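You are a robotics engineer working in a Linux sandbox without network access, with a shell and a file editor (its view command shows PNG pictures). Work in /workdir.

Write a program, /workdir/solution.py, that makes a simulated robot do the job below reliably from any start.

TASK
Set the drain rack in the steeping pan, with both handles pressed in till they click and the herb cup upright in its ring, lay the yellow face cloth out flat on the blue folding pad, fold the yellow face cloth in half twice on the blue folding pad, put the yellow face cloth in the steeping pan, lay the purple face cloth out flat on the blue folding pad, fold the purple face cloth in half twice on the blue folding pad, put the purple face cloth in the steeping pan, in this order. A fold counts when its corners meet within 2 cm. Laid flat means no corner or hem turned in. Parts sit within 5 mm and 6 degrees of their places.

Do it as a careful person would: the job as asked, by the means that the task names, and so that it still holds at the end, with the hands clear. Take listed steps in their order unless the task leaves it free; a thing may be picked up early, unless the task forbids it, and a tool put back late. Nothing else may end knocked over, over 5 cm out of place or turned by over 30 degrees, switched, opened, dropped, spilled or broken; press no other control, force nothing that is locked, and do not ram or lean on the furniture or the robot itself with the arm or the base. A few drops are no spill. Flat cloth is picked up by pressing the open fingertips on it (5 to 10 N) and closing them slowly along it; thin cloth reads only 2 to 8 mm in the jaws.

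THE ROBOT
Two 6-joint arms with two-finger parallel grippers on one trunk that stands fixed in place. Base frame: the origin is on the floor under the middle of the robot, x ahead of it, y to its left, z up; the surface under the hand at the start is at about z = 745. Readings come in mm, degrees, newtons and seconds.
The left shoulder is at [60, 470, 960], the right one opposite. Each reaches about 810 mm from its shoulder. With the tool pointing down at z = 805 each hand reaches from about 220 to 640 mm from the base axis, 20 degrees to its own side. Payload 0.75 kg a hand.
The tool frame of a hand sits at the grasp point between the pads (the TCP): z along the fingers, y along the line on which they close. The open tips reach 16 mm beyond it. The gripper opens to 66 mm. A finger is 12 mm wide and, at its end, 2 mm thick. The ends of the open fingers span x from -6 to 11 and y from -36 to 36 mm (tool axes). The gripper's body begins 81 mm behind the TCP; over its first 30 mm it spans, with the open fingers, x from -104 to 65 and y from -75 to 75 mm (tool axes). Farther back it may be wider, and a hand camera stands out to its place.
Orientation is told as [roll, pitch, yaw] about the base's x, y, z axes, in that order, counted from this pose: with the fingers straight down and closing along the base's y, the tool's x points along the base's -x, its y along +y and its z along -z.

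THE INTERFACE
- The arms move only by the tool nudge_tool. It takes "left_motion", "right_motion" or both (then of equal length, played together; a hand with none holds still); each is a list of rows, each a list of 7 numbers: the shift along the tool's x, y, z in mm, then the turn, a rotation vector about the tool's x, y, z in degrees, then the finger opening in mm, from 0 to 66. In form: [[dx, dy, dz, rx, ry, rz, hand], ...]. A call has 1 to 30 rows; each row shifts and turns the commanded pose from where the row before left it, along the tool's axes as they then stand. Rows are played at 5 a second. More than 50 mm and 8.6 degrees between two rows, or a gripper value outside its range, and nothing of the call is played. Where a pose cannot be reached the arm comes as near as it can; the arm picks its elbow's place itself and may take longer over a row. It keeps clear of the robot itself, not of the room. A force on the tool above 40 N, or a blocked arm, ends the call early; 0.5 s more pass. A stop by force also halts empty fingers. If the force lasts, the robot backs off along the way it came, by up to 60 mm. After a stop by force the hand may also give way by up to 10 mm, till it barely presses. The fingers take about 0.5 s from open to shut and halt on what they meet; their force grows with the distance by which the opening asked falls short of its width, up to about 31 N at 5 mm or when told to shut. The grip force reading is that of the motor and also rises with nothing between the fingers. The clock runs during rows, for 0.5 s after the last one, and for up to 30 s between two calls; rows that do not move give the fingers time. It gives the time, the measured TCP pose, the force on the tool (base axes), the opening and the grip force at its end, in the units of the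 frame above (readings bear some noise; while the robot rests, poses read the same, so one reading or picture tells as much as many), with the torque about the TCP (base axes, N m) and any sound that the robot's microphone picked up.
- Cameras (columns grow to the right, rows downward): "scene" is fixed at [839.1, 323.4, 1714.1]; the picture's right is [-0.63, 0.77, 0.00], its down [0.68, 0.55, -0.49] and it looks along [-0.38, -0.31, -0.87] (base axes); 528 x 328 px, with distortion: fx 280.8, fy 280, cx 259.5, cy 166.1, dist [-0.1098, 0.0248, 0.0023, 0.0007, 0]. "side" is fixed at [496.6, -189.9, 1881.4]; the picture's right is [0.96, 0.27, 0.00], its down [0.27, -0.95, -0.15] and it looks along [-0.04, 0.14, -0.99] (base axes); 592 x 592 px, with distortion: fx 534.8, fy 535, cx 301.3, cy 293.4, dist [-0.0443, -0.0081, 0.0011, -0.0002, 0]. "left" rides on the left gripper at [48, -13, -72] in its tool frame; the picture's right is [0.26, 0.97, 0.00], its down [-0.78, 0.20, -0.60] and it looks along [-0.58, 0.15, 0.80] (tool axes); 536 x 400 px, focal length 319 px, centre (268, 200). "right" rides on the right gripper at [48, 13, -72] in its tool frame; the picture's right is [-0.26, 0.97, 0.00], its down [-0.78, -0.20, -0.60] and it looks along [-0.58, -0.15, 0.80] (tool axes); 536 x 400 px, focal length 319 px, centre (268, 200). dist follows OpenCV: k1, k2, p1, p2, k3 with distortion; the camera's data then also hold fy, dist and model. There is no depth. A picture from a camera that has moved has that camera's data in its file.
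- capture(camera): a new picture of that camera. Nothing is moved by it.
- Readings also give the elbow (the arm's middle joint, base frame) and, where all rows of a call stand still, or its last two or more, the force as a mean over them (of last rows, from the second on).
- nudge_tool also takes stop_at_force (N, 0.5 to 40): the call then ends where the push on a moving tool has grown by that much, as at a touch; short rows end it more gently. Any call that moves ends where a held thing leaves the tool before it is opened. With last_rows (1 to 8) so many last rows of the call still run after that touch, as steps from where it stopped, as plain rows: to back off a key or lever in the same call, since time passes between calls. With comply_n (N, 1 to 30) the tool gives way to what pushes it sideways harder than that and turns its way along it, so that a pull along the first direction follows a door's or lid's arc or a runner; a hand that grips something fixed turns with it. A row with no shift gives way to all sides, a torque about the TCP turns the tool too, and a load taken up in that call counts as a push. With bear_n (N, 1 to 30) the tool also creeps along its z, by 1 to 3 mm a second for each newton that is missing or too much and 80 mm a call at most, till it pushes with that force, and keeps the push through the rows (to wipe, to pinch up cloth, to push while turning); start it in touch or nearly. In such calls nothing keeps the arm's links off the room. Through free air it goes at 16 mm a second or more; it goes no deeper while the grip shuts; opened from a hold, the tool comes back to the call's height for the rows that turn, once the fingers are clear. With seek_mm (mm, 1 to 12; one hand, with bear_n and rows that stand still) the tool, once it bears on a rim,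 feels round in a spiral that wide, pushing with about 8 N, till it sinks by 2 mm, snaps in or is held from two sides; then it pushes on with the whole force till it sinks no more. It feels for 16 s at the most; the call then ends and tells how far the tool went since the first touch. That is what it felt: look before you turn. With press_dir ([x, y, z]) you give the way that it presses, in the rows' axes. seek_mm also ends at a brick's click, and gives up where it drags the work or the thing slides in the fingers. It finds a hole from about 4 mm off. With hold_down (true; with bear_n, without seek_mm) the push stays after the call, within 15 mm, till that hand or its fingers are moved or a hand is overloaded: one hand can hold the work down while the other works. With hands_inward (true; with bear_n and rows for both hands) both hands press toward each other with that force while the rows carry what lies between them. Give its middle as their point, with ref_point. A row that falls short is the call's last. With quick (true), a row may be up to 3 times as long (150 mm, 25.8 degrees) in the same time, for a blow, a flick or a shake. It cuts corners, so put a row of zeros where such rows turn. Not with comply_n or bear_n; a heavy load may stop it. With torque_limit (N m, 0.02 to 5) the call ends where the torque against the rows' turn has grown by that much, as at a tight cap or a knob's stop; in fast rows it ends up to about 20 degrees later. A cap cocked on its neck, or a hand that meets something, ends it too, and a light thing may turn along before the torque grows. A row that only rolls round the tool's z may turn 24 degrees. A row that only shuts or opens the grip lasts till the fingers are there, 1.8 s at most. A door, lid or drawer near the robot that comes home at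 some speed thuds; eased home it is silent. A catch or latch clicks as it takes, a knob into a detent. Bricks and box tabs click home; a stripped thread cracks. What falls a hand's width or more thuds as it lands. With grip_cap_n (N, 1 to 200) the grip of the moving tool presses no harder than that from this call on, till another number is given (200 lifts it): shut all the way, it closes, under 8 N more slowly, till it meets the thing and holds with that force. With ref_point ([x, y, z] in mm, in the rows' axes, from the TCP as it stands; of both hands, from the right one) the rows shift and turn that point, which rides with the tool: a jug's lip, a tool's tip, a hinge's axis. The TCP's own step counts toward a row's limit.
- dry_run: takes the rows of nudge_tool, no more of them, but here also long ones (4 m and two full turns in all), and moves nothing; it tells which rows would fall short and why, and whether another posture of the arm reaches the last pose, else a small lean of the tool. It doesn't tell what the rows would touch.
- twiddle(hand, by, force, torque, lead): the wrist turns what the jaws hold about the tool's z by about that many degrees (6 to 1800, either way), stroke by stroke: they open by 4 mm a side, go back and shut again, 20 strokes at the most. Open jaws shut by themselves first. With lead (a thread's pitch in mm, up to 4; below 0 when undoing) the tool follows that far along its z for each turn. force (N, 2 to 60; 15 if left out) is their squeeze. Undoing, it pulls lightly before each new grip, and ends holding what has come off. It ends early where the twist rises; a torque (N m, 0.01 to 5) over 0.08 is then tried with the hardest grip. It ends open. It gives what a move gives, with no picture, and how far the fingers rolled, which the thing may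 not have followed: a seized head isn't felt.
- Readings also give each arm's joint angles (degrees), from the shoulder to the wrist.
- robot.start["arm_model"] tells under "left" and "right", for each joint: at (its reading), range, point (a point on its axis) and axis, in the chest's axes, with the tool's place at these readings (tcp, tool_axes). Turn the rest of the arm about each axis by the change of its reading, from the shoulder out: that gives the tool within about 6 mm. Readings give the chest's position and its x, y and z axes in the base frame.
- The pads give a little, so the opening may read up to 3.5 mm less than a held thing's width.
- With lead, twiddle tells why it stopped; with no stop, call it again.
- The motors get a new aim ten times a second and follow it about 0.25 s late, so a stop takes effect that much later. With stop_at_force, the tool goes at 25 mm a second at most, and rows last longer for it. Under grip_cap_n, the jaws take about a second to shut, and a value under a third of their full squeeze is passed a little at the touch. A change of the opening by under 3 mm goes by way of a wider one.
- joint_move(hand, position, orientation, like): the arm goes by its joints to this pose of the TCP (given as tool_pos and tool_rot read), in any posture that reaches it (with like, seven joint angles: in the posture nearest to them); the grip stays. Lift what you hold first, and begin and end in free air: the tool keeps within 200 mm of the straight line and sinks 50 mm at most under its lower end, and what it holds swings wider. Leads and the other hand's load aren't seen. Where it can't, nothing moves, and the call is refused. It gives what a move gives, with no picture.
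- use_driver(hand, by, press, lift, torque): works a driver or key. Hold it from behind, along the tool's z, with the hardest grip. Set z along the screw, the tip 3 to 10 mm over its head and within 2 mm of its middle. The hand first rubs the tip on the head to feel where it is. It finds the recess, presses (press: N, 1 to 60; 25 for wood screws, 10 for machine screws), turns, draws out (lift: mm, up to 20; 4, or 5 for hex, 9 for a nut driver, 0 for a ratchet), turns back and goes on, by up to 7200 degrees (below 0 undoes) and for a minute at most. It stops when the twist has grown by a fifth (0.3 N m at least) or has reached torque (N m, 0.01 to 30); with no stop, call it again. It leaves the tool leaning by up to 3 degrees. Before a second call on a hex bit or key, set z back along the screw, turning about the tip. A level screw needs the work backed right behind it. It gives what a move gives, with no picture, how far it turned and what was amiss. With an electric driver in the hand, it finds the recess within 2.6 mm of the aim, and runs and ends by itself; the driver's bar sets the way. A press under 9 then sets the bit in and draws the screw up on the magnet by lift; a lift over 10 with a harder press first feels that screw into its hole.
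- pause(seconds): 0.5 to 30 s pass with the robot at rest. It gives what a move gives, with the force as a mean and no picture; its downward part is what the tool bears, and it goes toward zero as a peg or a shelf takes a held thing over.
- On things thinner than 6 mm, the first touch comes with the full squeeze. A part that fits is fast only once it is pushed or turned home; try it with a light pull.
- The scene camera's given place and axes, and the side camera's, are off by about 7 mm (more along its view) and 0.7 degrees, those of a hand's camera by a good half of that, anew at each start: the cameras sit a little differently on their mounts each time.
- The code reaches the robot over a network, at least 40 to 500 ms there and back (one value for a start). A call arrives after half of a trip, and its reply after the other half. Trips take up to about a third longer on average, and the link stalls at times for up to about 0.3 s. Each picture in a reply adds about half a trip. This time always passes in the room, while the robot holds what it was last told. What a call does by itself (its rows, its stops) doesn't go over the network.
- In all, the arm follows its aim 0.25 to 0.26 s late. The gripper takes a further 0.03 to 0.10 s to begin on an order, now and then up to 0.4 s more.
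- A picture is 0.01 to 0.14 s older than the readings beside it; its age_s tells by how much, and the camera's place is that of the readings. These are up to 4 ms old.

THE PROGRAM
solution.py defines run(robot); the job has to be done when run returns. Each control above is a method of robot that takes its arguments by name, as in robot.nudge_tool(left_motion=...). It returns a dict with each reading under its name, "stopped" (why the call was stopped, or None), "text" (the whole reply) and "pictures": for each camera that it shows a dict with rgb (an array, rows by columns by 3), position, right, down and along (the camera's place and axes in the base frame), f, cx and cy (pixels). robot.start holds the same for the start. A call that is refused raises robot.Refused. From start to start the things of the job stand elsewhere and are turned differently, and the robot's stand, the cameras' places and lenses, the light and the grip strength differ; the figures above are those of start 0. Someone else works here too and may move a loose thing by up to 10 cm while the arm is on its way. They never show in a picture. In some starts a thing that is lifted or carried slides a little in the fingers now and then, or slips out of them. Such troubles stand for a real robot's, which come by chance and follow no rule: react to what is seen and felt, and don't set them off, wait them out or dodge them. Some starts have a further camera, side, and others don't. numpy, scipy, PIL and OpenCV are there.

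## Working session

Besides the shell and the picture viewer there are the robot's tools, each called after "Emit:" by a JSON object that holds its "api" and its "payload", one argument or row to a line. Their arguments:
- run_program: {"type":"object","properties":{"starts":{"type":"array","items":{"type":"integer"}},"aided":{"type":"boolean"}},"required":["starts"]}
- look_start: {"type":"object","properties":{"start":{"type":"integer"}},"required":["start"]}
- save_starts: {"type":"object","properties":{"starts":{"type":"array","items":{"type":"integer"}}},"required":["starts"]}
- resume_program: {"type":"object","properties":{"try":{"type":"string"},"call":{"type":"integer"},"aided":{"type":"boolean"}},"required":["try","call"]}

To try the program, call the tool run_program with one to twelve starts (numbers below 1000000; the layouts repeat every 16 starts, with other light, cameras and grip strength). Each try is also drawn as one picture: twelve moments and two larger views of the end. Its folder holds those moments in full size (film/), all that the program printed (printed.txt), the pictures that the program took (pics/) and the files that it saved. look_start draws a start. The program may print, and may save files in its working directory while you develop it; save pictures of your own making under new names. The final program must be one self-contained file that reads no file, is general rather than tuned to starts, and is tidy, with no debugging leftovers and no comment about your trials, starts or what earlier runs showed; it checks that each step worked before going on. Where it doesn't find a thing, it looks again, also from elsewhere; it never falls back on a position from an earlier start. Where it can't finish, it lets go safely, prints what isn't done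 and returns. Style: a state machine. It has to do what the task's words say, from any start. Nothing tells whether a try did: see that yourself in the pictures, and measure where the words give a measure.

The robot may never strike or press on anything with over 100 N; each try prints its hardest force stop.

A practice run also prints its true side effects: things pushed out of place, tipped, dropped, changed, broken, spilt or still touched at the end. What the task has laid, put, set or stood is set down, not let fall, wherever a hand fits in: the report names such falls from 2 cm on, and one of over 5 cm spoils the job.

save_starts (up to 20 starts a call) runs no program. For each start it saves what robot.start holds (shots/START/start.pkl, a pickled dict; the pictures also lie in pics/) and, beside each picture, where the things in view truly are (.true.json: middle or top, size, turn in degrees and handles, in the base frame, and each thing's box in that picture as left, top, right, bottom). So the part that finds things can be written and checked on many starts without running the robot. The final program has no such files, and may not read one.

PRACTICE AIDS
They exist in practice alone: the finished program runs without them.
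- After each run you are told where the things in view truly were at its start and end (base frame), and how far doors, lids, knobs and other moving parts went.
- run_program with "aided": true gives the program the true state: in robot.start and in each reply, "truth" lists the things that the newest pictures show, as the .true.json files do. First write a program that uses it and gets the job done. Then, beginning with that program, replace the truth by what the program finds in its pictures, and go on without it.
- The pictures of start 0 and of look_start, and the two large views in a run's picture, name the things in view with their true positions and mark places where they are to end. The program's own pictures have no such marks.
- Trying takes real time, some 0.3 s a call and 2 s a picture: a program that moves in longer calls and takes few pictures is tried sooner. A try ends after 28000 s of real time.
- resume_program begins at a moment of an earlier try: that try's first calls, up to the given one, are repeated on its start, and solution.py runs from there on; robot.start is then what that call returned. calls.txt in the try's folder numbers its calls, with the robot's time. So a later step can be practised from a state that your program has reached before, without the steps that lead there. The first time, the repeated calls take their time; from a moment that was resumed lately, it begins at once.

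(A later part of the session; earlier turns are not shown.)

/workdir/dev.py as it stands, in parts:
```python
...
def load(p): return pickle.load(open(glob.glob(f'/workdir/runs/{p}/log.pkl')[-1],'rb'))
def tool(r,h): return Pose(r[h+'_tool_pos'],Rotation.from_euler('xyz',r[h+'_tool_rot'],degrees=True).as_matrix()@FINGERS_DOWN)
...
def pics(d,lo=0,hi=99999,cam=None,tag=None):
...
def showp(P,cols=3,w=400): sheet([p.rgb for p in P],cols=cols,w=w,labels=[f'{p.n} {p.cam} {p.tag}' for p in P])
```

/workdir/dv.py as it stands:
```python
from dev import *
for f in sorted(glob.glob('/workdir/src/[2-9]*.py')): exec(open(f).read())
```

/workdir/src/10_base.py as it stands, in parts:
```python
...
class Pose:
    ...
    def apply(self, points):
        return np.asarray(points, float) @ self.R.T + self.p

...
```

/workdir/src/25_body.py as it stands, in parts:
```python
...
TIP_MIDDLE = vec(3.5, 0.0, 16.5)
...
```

View /workdir/tmp/a.png

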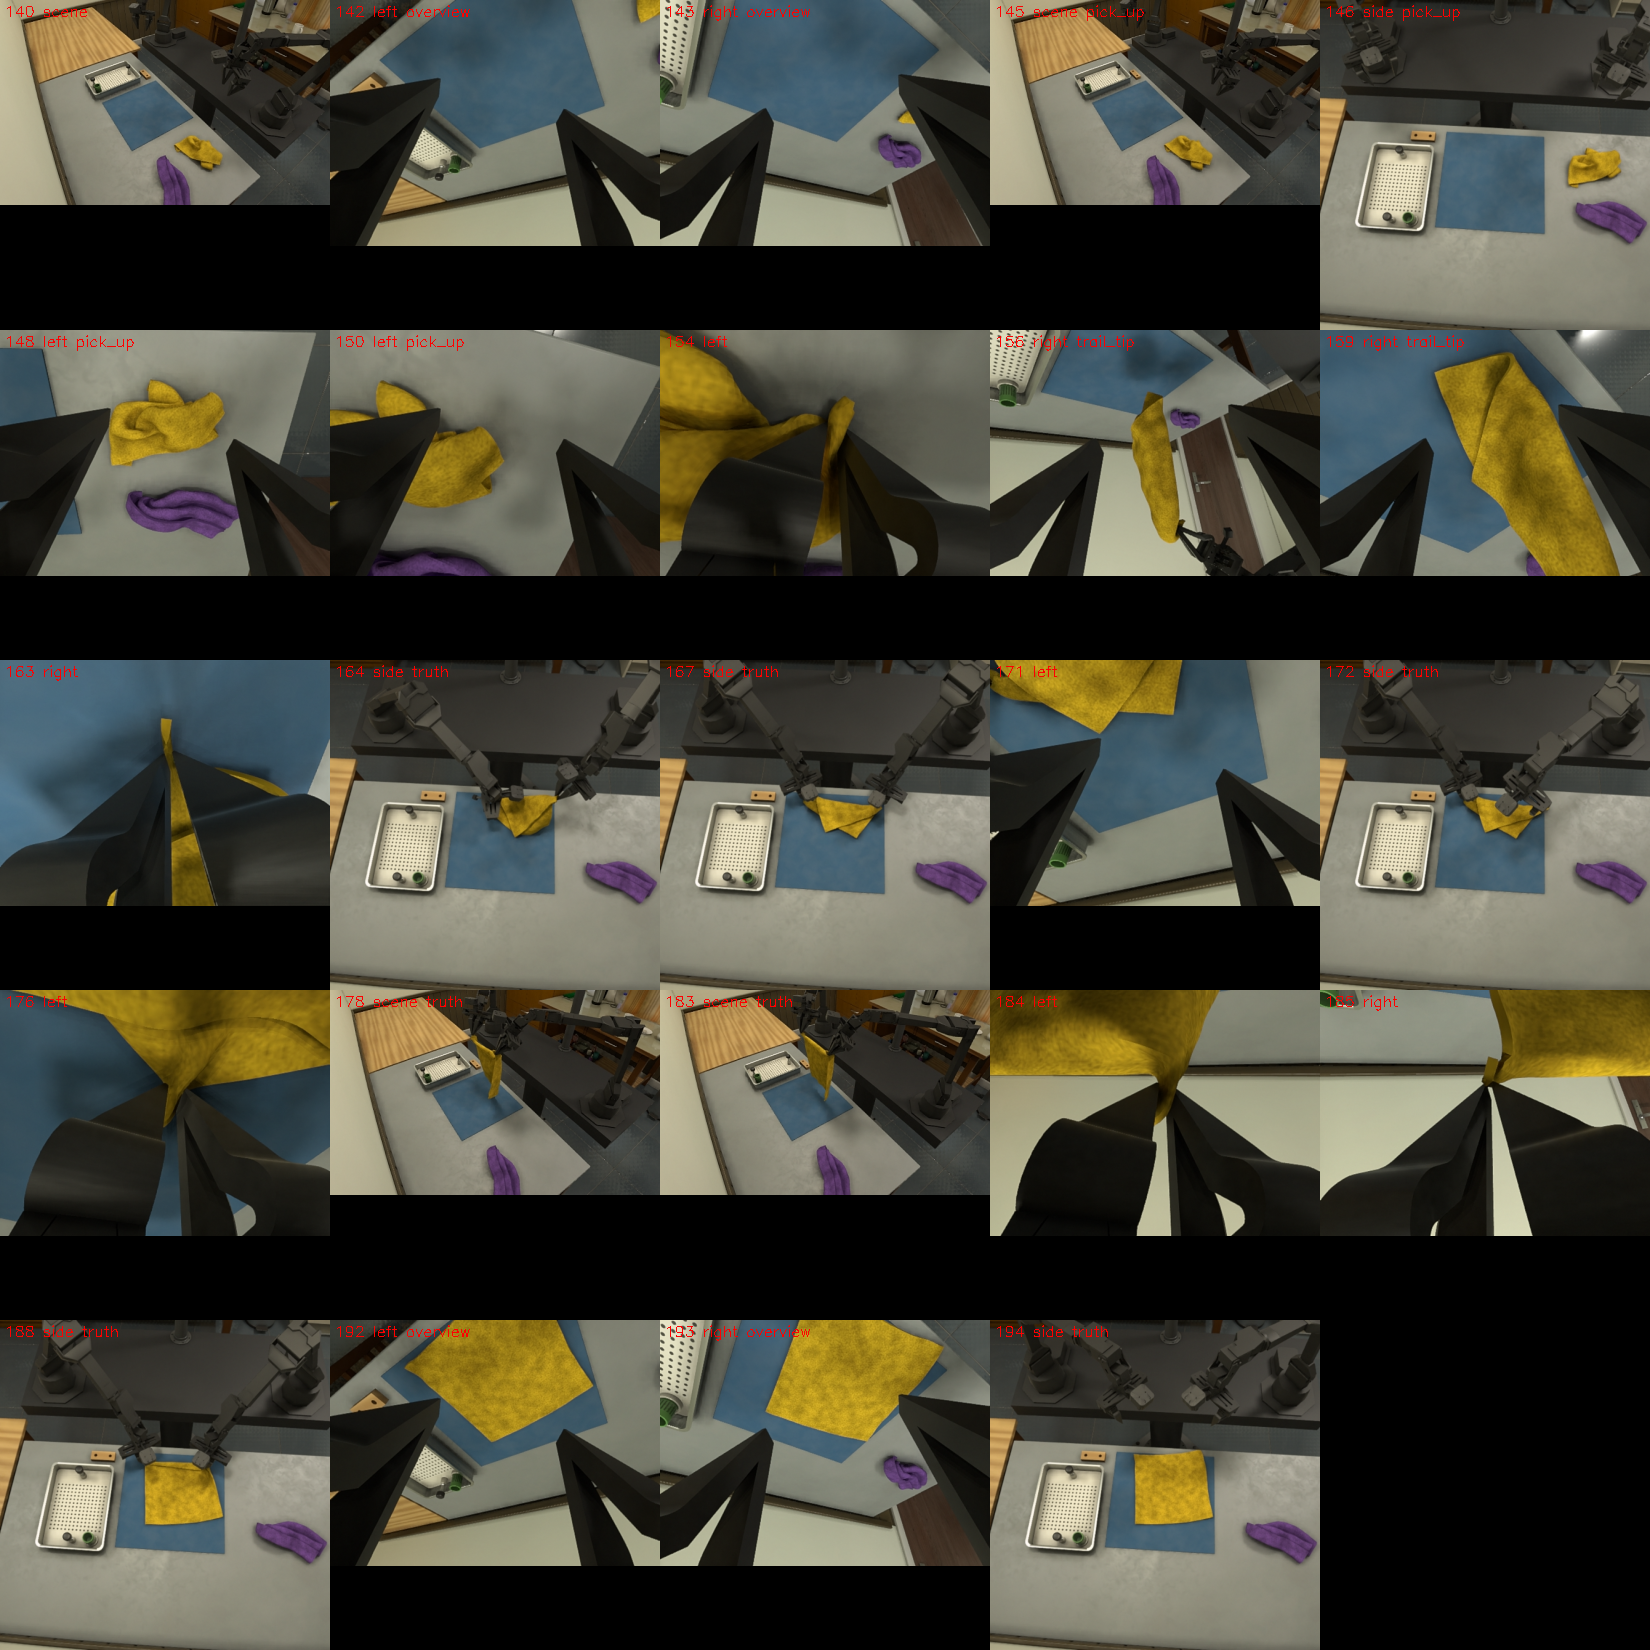

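```bash
cd /workdir; cat > tmp/v2.py <<'E'
from dv import *
import sys
P=[]
for run in sys.argv[1].split(','):
    Q=pics(run,tag=sys.argv[2]) if sys.argv[2]!='-' else pics(run)
    if len(sys.argv)>5: Q=[q for q in Q if q.cam in sys.argv[5].split(',')]
    for q in Q: q.tag=run[4:]
    P+=Q
showp(P[:30],int(sys.argv[3]),int(sys.argv[4])); print(len(P))
E
cat > tmp/v3.py <<'E'
from dv import *
P=[]
for s in (1,4,5,7,8,9):
    Q=pics(f'012_start{s}')
    a=[q for q in Q if q.tag=='pick_up' and q.cam in('left','right')]
    b=[q for q in Q if q.tag=='trail_tip']
    c=[q for q in Q if q.tag=='truth' and q.cam=='side']
    row=[a[1],b[0],b[1],c[1],c[-1]]
    for q in row: q.tag=str(s)
    P+=row
showp(P,5,330)
E
./py tmp/v3.py
```

```text
(no output)
```

View /workdir/tmp/a.png

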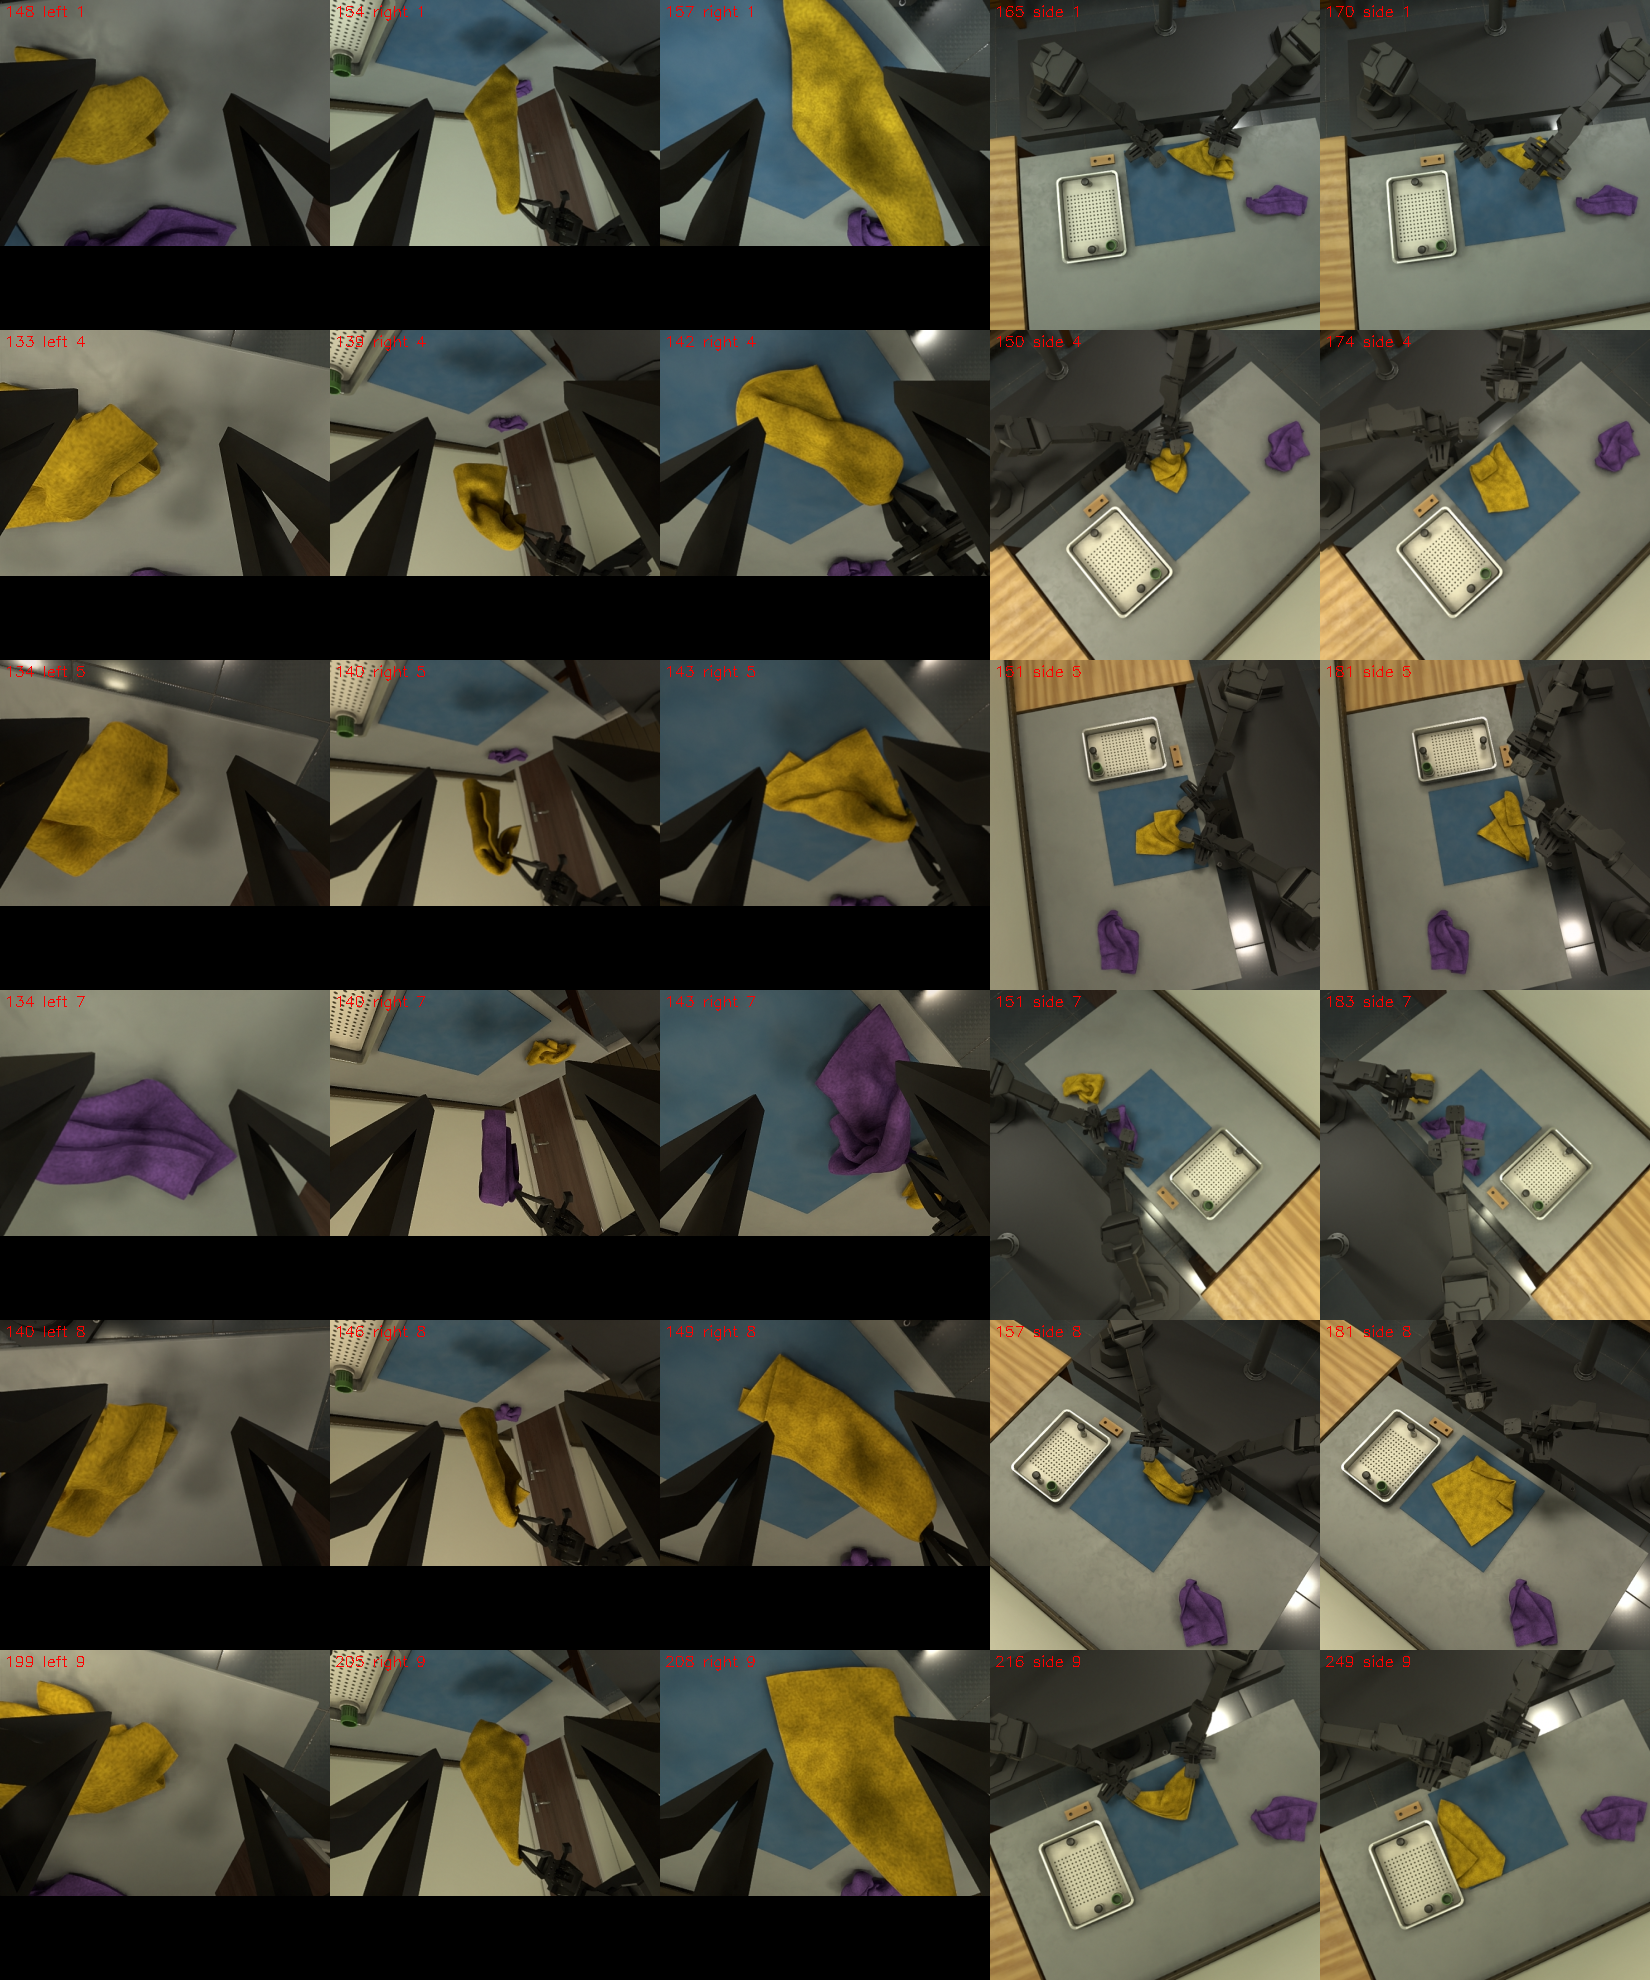

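```bash
cd /workdir; cat > tmp/v3.py <<'E'
from dv import *
Q=[q for q in pics('012_start3',135,146) if q.cam=='left']
showp(Q,3,500)
for q in Q: print(q.n,q.tool.apply(TIP_MIDDLE),q.tool.R[:,2])
q=pics('012_start6',194,194)[0]
print([t for t in q.e['truth'] if t['name']=='face cloth'])
for s in range(16):
    d=json.load(open(glob.glob(f'/workdir/shots/{s}/pics/*side.true.json')[0]))
    d=d if isinstance(d,list) else d['things']
    print(s,[(t['name'][:5],[int(x) for x in t['centre'][:2]],t.get('size')) for t in d if 'pad' in t['name'] or 'block' in t['name']])
E
./py tmp/v3.py; for s in 1 3 4 5 6 7 8 9; do grep -o 'real=[0-9]*' runs/012_start$s/dev.log | tail -1; done | xargs; grep -h "real=" runs/012_start6/dev.log | grep '^>' | tr '\n' ';' | cut -c1-900
```

```text
139 [507.31 307.93 986.78] [-0.16  0.05 -0.99]
141 [549.03 419.07 847.67] [-0.21  0.02 -0.98]
145 [589.74 410.84 749.58] [ 0.02 -0.   -1.  ]
[{'name': 'face cloth', 'centre': [443.0, 35.0, 752.0], 'corners': [[286.0, 142.0, 749.0], [323.0, -115.0, 760.0], [593.0, -87.0, 752.0], [551.0, 188.0, 756.0]], 'top_z': 760.0, 'own_corners': [[286.0, 142.0, 749.0], [323.0, -115.0, 760.0], [593.0, -87.0, 752.0], [551.0, 188.0, 756.0]], 'lies_open': 0.96}, {'name': 'face cloth', 'centre': [614.0, 414.0, 764.0], 'corners': [[567.0, 310.0, 757.0], [602.0, 305.0, 758.0], [696.0, 486.0, 748.0], [620.0, 551.0, 750.0]], 'top_z': 797.0, 'own_corners': [[645.0, 408.0, 748.0], [569.0, 334.0, 748.0], [660.0, 512.0, 771.0], [641.0, 532.0, 748.0]], 'lies_open': 0.27}]
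real=323 real=294 real=441 real=476 real=524 real=463 real=421 real=550
> survey [29] t=53.3 real=36;> fit_handle [41] t=71.4 real=50;> set_rack [61] t=111.1 real=86;> fit_handle [84] t=159.4 real=126;> fit_cup [103] t=198.2 real=165;> overview [140] t=263.2 real=242;> pick_up [144] t=270.0 real=248;> pinch [150] t=276.4 real=256;> trail_tip [154] t=284.6 real=277;> pinch [159] t=299.7 real=321;> lay [164] t=308.8 real=351;> let_go [167] t=320.5 real=392;> pinch [172] t=326.7 real=412;> lay [185] t=350.8 real=484;> let_go [188] t=361.4 real=511;> overview [190] t=365.9 real=524;Traceback (most recent call last):
  File "/workdir/tmp/v3.py", line 10, in <module>
    print(s,[(t['name'][:5],[int(x) for x in t['centre'][:2]],t.get('size')) for t in d if 'pad' in t['name'] or 'block' in t['name']])
                                             ~^^^^^^^^^^
KeyError: 'centre'
```

View /workdir/tmp/a.png

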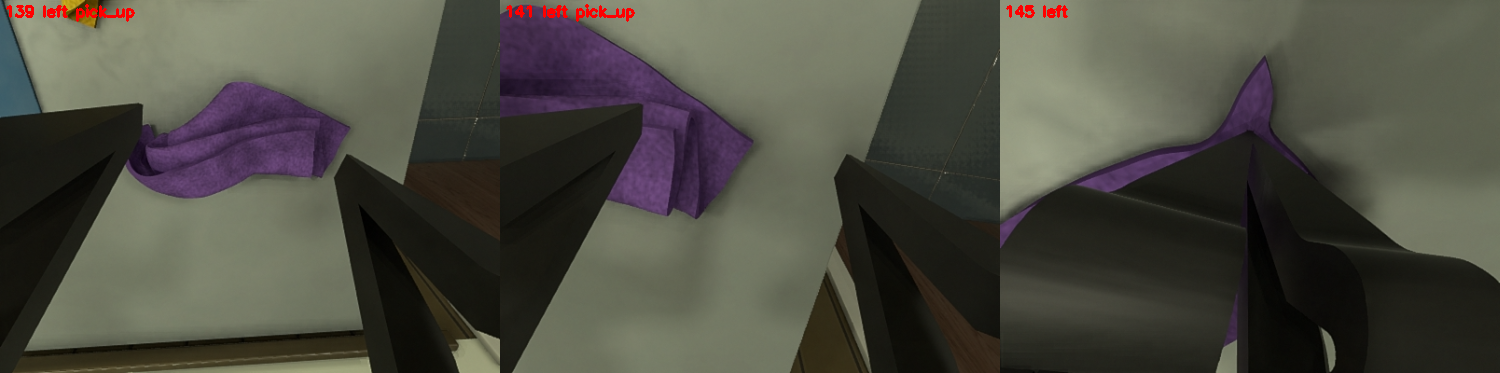

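```bash
cd /workdir; cat src/20_kin.py src/35_colour.py; grep -n "^def \|^class \|^[A-Z_]* =" src/30_rack_vision.py src/40_calib.py src/45_parts.py src/50_grasp.py; cat > tmp/l.py <<'E'
from dv import *
for s in range(16):
    d=json.load(open(glob.glob(f'/workdir/shots/{s}/pics/*side.true.json')[0]))
    d=d if isinstance(d,list) else d['things']
    if s==0: print([t for t in d if 'cloth' not in t['name']][:8].__repr__()[:900])
    print(s,[(t['name'][:7],[int(x) for x in (t.get('centre') or t.get('top') or t.get('middle') or [0,0])[:2]]) for t in d if 'pad' in t['name'] or 'pan' in t['name']],end=';')
E
./py tmp/l.py
```

```text
# ---------------------------------------------------------------- the arm's build

UPPER_ARM, FOREARM, HAND_LENGTH = 305.9, 300.0, 199.7


def arm_frames(shoulder, tool):
    """A point on each of the six joints and its axis, with the elbow up."""
    wrist = tool.p - HAND_LENGTH * tool.R[:, 2]
    span = min(norm(wrist - shoulder), UPPER_ARM + FOREARM - 0.1)
    out = unit(wrist - shoulder)
    side = unit(np.cross(UP, out))
    along = (UPPER_ARM ** 2 - FOREARM ** 2 + span ** 2) / (2 * span)
    elbow = shoulder + along * out + math.sqrt(max(UPPER_ARM ** 2 - along ** 2, 0)) * np.cross(out, side)
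    forearm = unit(wrist - elbow)
    pitch = unit(np.cross(forearm, tool.R[:, 2]))
    return (np.array([shoulder, shoulder, elbow, wrist, wrist, wrist]),
            np.array([UP, side, side, forearm, pitch, tool.R[:, 2]]))


def swung(shoulder, tool, degrees):
    """The tool's pose after each joint has turned by so many degrees."""
    points, axes = arm_frames(shoulder, tool)
    p, R = tool.p, tool.R
    for point, axis, angle in zip(points[::-1], axes[::-1], degrees[::-1]):
        step = turn(axis * angle)
        p, R = point + step @ (p - point), step @ R
    return Pose(p, R)


def joint_steps(shoulder, tool, goal):
    """The joints' turns, in degrees, that lead from a tool pose to one nearby."""
    points, axes = arm_frames(shoulder, tool)
    jacobian = np.vstack([np.cross(axes, tool.p - points).T / HAND_LENGTH, axes.T])
    gap = np.concatenate([np.degrees(goal.p - tool.p) / HAND_LENGTH, rotvec(goal.R @ tool.R.T)])
    return np.linalg.solve(jacobian.T @ jacobian + 1e-4 * np.eye(6), jacobian.T @ gap)


# An arm's errors: six joint zeros, the foot's shift and tilt, two link lengths, the camera's shift and turn.
ERROR_SPREAD = vec(1, 0.5, 0.6, 2.5, 2, 2, 4, 4, 2.5, 0.4, 0.4, 1, 1, 3, 3, 4, 0.25, 0.25, 0.25)


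def true_tool(shoulder, reading, errors):
    """Where the tool truly is when the motors give this reading."""
    points, axes = arm_frames(shoulder, reading)
    tool = swung(shoulder, reading, errors[:6])
    tilt = turn([errors[9], errors[10], 0])
    longer = errors[11] * unit(points[2] - shoulder) + errors[12] * axes[3]
    return Pose(shoulder + errors[6:9] + tilt @ (tool.p + longer - shoulder), tilt @ tool.R)


def true_mount(mount, errors):
    return mount @ Pose(errors[13:16], turn(errors[16:19]))


# ---------------------------------------------------------------- colours and top views

TABLE_Z, PAD_Z = 745.0, 749.0
PAD_HALF = vec(185.0, 190.0)


def tints(rgb):
    """Red over green and blue over green as logarithms, and the brightness."""
    rgb = np.asarray(rgb, np.float32) + 3
    return np.log(rgb[..., 0] / rgb[..., 1]), np.log(rgb[..., 2] / rgb[..., 1]), rgb.max(-1) - 3


def likeness(rgb, colour):
    """How surely each pixel has the colour: above zero for yes."""
    red, blue, bright = tints(rgb)
    if colour == "yellow":
        margin = np.minimum((-blue - 0.98) / 0.5, (red + 0.08) / 0.2)
    elif colour == "purple":
        margin = np.minimum((blue - 0.25) / 0.25, (red - 0.12) / 0.25)
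    elif colour == "blue":
        margin = np.minimum((blue - red - 0.12) / 0.25, np.minimum(-red - 0.1, blue + 0.12) / 0.12)
    else:
        margin = np.minimum((-red - 0.14) / 0.2, (-blue - 0.4) / 0.2)
    return np.clip(np.minimum(margin, (bright - 14) / 10), -1, 1)


class Chart:
    """A grid of level cells over a part of the table; rows go with y and columns with x."""

    def __init__(self, centre, half, step):
        self.step = step
        self.origin = np.asarray(centre[:2], float) - half
        size = (2 * np.ones(2) * half / step).astype(int) + 1
        self.xy = self.origin + step * np.dstack(np.meshgrid(np.arange(size[0]), np.arange(size[1])))

    def points(self, z):
        return np.dstack([self.xy, np.full(self.xy.shape[:2], z)])

    def view(self, picture, z):
        return sample(picture.rgb, picture.project(self.points(z)))

    def cell(self, points):
        return (np.asarray(points)[..., :2] - self.origin) / self.step

    def place(self, cells):
        return self.origin + self.step * np.asarray(cells, float)


WORKTOP = Chart(vec(545, 0), vec(325, 700), 4.0)


def largest(mask):
    count, labels, stats, _ = cv2.connectedComponentsWithStats(mask.astype(np.uint8))
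    return labels == 1 + np.argmax(stats[1:, 4]) if count > 1 else np.zeros(mask.shape, bool)


def disc(radius):
    return cv2.getStructuringElement(cv2.MORPH_ELLIPSE, (2 * int(radius) + 1,) * 2)


def opened(mask, radius):
    return cv2.morphologyEx(mask.astype(np.uint8), cv2.MORPH_OPEN, disc(radius)) > 0


def rough_pad(picture):
    """The middle of the blue patch on the worktop, or None."""
    blue = opened(likeness(np.nan_to_num(WORKTOP.view(picture, PAD_Z)), "blue") > 0.2, 2)
    blue &= WORKTOP.xy[..., 0] > 265
    patch = largest(cv2.dilate(blue.astype(np.uint8), disc(12))) & blue
    if patch.sum() * WORKTOP.step ** 2 < 15000:
        return None
    xy = WORKTOP.xy[patch]
    return np.append(np.percentile(xy, [1, 99], axis=0).mean(0), PAD_Z)
src/30_rack_vision.py:5:RACK_HALF = vec(105.0, 145.0)
src/30_rack_vision.py:6:PLATE_Z = 10.0
src/30_rack_vision.py:7:HOLE_COUNT = (14, 13)
src/30_rack_vision.py:8:HOLE_PITCH = vec(13.54, 13.83)
src/30_rack_vision.py:9:SOCKETS = (vec(0.0, -120.0, 32.0), vec(0.0, 120.0, 32.0))
src/30_rack_vision.py:10:RING = vec(66.0, -116.0, 22.0)
src/30_rack_vision.py:13:def sample(image, pixels):
src/30_rack_vision.py:23:def dark_dots(picture):
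src/30_rack_vision.py:38:def grow_lattice(flat):
src/30_rack_vision.py:68:def hole_points(places):
src/30_rack_vision.py:73:def circle(centre, radius, count=24):
src/30_rack_vision.py:78:def rectangle(half, z=0.0, step=10.0, corner=0.0):
src/30_rack_vision.py:90:def locate_rack(picture, height, expected=None, trust=5.0):
src/30_rack_vision.py:138:HALF_TURN = Pose(np.zeros(3), turn(180 * UP))
src/30_rack_vision.py:141:def turned_like(rack, other):
src/30_rack_vision.py:146:def ring_relief(picture, rack):
src/40_calib.py:5:CALIBRATION_VIEWS = ((380, 10, 0, 0), (230, 0, 0, -65), (390, 45, 60, 0), (390, 15, 60, 60), (390, 45, -35, 60), (300, 42, -65, 30))
src/40_calib.py:8:def fingertip_pixels(hand, pictures):
src/40_calib.py:25:def fit_arms(hands, sights, tips):
src/40_calib.py:66:def calibrate(hands, sights):
src/40_calib.py:89:def parked(hand):
src/40_calib.py:95:def gather_sights(body, hand, rack):
src/45_parts.py:6:KNOB = ((0.0, 8.8), (-0.4, 10.6), (-1.4, 12.2), (-3.0, 13.3), (-4.9, 13.6), (-16.5, 13.6))
src/45_parts.py:7:SHANK = (((-17.0, 4.9), (-45.0, 4.9)), ((-45.0, 7.8), (-48.0, 7.8)), ((-48.0, 5.0), (-66.0, 5.0), (-67.0, 4.0)))
src/45_parts.py:8:CUP = ((0.0, 18.0), (-CUP_HEIGHT, 18.0))
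src/45_parts.py:9:FINGER_OUTLINE = np.array([(x, y + flare, z) for x in (-8, 13) for y, z, flare in
src/45_parts.py:13:def finger_mask(picture):
src/45_parts.py:22:def darkness(picture):
src/45_parts.py:26:def blackness(picture):
src/45_parts.py:33:def greenness(picture):
src/45_parts.py:37:def contour(picture, pose, profiles):
src/45_parts.py:57:def fit_round(views, field, profiles, pose, reach):
src/45_parts.py:92:BENCH = Chart(vec(490, -220), vec(260, 480), 2.0)
src/45_parts.py:93:RIM_Z = 795.0
src/45_parts.py:97:def level_view(picture, field, chart, z):
src/45_parts.py:101:def moved(image, shift):
src/45_parts.py:107:def spot_uprights(pictures, field, radius, z, count):
src/45_parts.py:127:def spot_pan(pictures):
src/45_parts.py:149:def fit_pan(pictures, pan, reach=6.0):
src/50_grasp.py:5:PADS = vec(2.5, 0.0, 6.5)
src/50_grasp.py:6:HAND_BODY = np.array([(x, y, -81) for x in (-104, -60, 0, 65) for y in (-75, -35, 0, 35, 75)]
src/50_grasp.py:8:FINGER_BODY = np.array([(x * widen, flare * part, z) for x in (-6, 11) for part in (0, 0.5, 1)
src/50_grasp.py:12:def gripping(point, R):
src/50_grasp.py:16:def clearance(pose, opening, posts):
src/50_grasp.py:25:def merit(hand, pose, opening, posts, rise=30.0):
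src/50_grasp.py:34:def best_azimuth(hand, point, lean, opening, posts):
src/50_grasp.py:40:def plan_transfer(hand, source, target, opening, posts):
[{'name': 'drain rack', 'centre': [526.0, 46.0, 765.0], 'size': [210.0, 290.0, 32.0], 'yaw': -60.0, 'tilt': 0, 'foot_top_z': [749.0, 781.0], 'box': [273, 210, 426, 333]}, {'name': 'herb cup', 'centre': [312.0, -481.0, 774.0], 'size': [36.0, 36.0, 58.0], 'yaw': 107.0, 'tilt': 0, 'foot_top_z': [745.0, 803.0], 'box': [169, 478, 193, 503]}, {'name': 'lifting handle', 'centre': [356.0, -207.0, 778.0], 'size': [28.0, 28.0, 67.0], 'yaw': 152.0, 'tilt': 0, 'foot_top_z': [745.0, 812.0], 'box': [231, 356, 245, 370]}, {'name': 'lifting handle', 'centre': [312.0, -378.0, 778.0], 'size': [28.0, 28.0, 67.0], 'yaw': 94.0, 'tilt': 0, 'foot_top_z': [745.0, 812.0], 'box': [185, 433, 201, 449]}, {'name': 'blue folding pad', 'top': [495.0, 5.0, 749.0], 'size': [380.0, 370.0], 'yaw': 90.0}, {'name': 'pan', 'top': [545.0, -330.0, 749.0], 'size': [214.0, 294.0], 'yaw': -90.0}, {'name': 'steeping pan', 'centre'
0 [('blue fo', [495, 5]), ('pan', [545, -330]), ('steepin', [545, -330])];1 [('blue fo', [445, -45]), ('pan', [495, -380]), ('steepin', [495, -380])];2 [('blue fo', [445, 55]), ('pan', [495, -280]), ('steepin', [495, -280])];3 [('blue fo', [445, -95]), ('pan', [495, -430]), ('steepin', [495, -430])];4 [('blue fo', [445, 55]), ('pan', [495, -280]), ('steepin', [495, -280])];5 [('blue fo', [495, 5]), ('pan', [545, -330])];6 [('blue fo', [495, 5]), ('pan', [545, -330]), ('steepin', [545, -330])];7 [('blue fo', [495, 5]), ('pan', [545, -330]), ('steepin', [545, -330])];8 [('blue fo', [445, -45]), ('pan', [495, -380]), ('steepin', [495, -380])];9 [('blue fo', [495, 5]), ('pan', [545, -330]), ('steepin', [545, -330])];10 [('blue fo', [445, 55]), ('pan',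 [495, -280]), ('steepin', [495, -280])];11 [('blue fo', [445, 5]), ('pan', [495, -330]), ('steepin', [495, -330])];12 [('blue fo', [445, 55]), ('pan', [495, -280]), ('steepin', [495, -280])];13 [('blue fo', [445, -45]), ('pan', [495, -380]), ('steepin', [495, -380])];14 [('blue fo', [495, 5]), ('pan', [545, -330])];15 [('blue fo', [495, 5]), ('pan', [545, -330]), ('steepin', [545, -330])];
```

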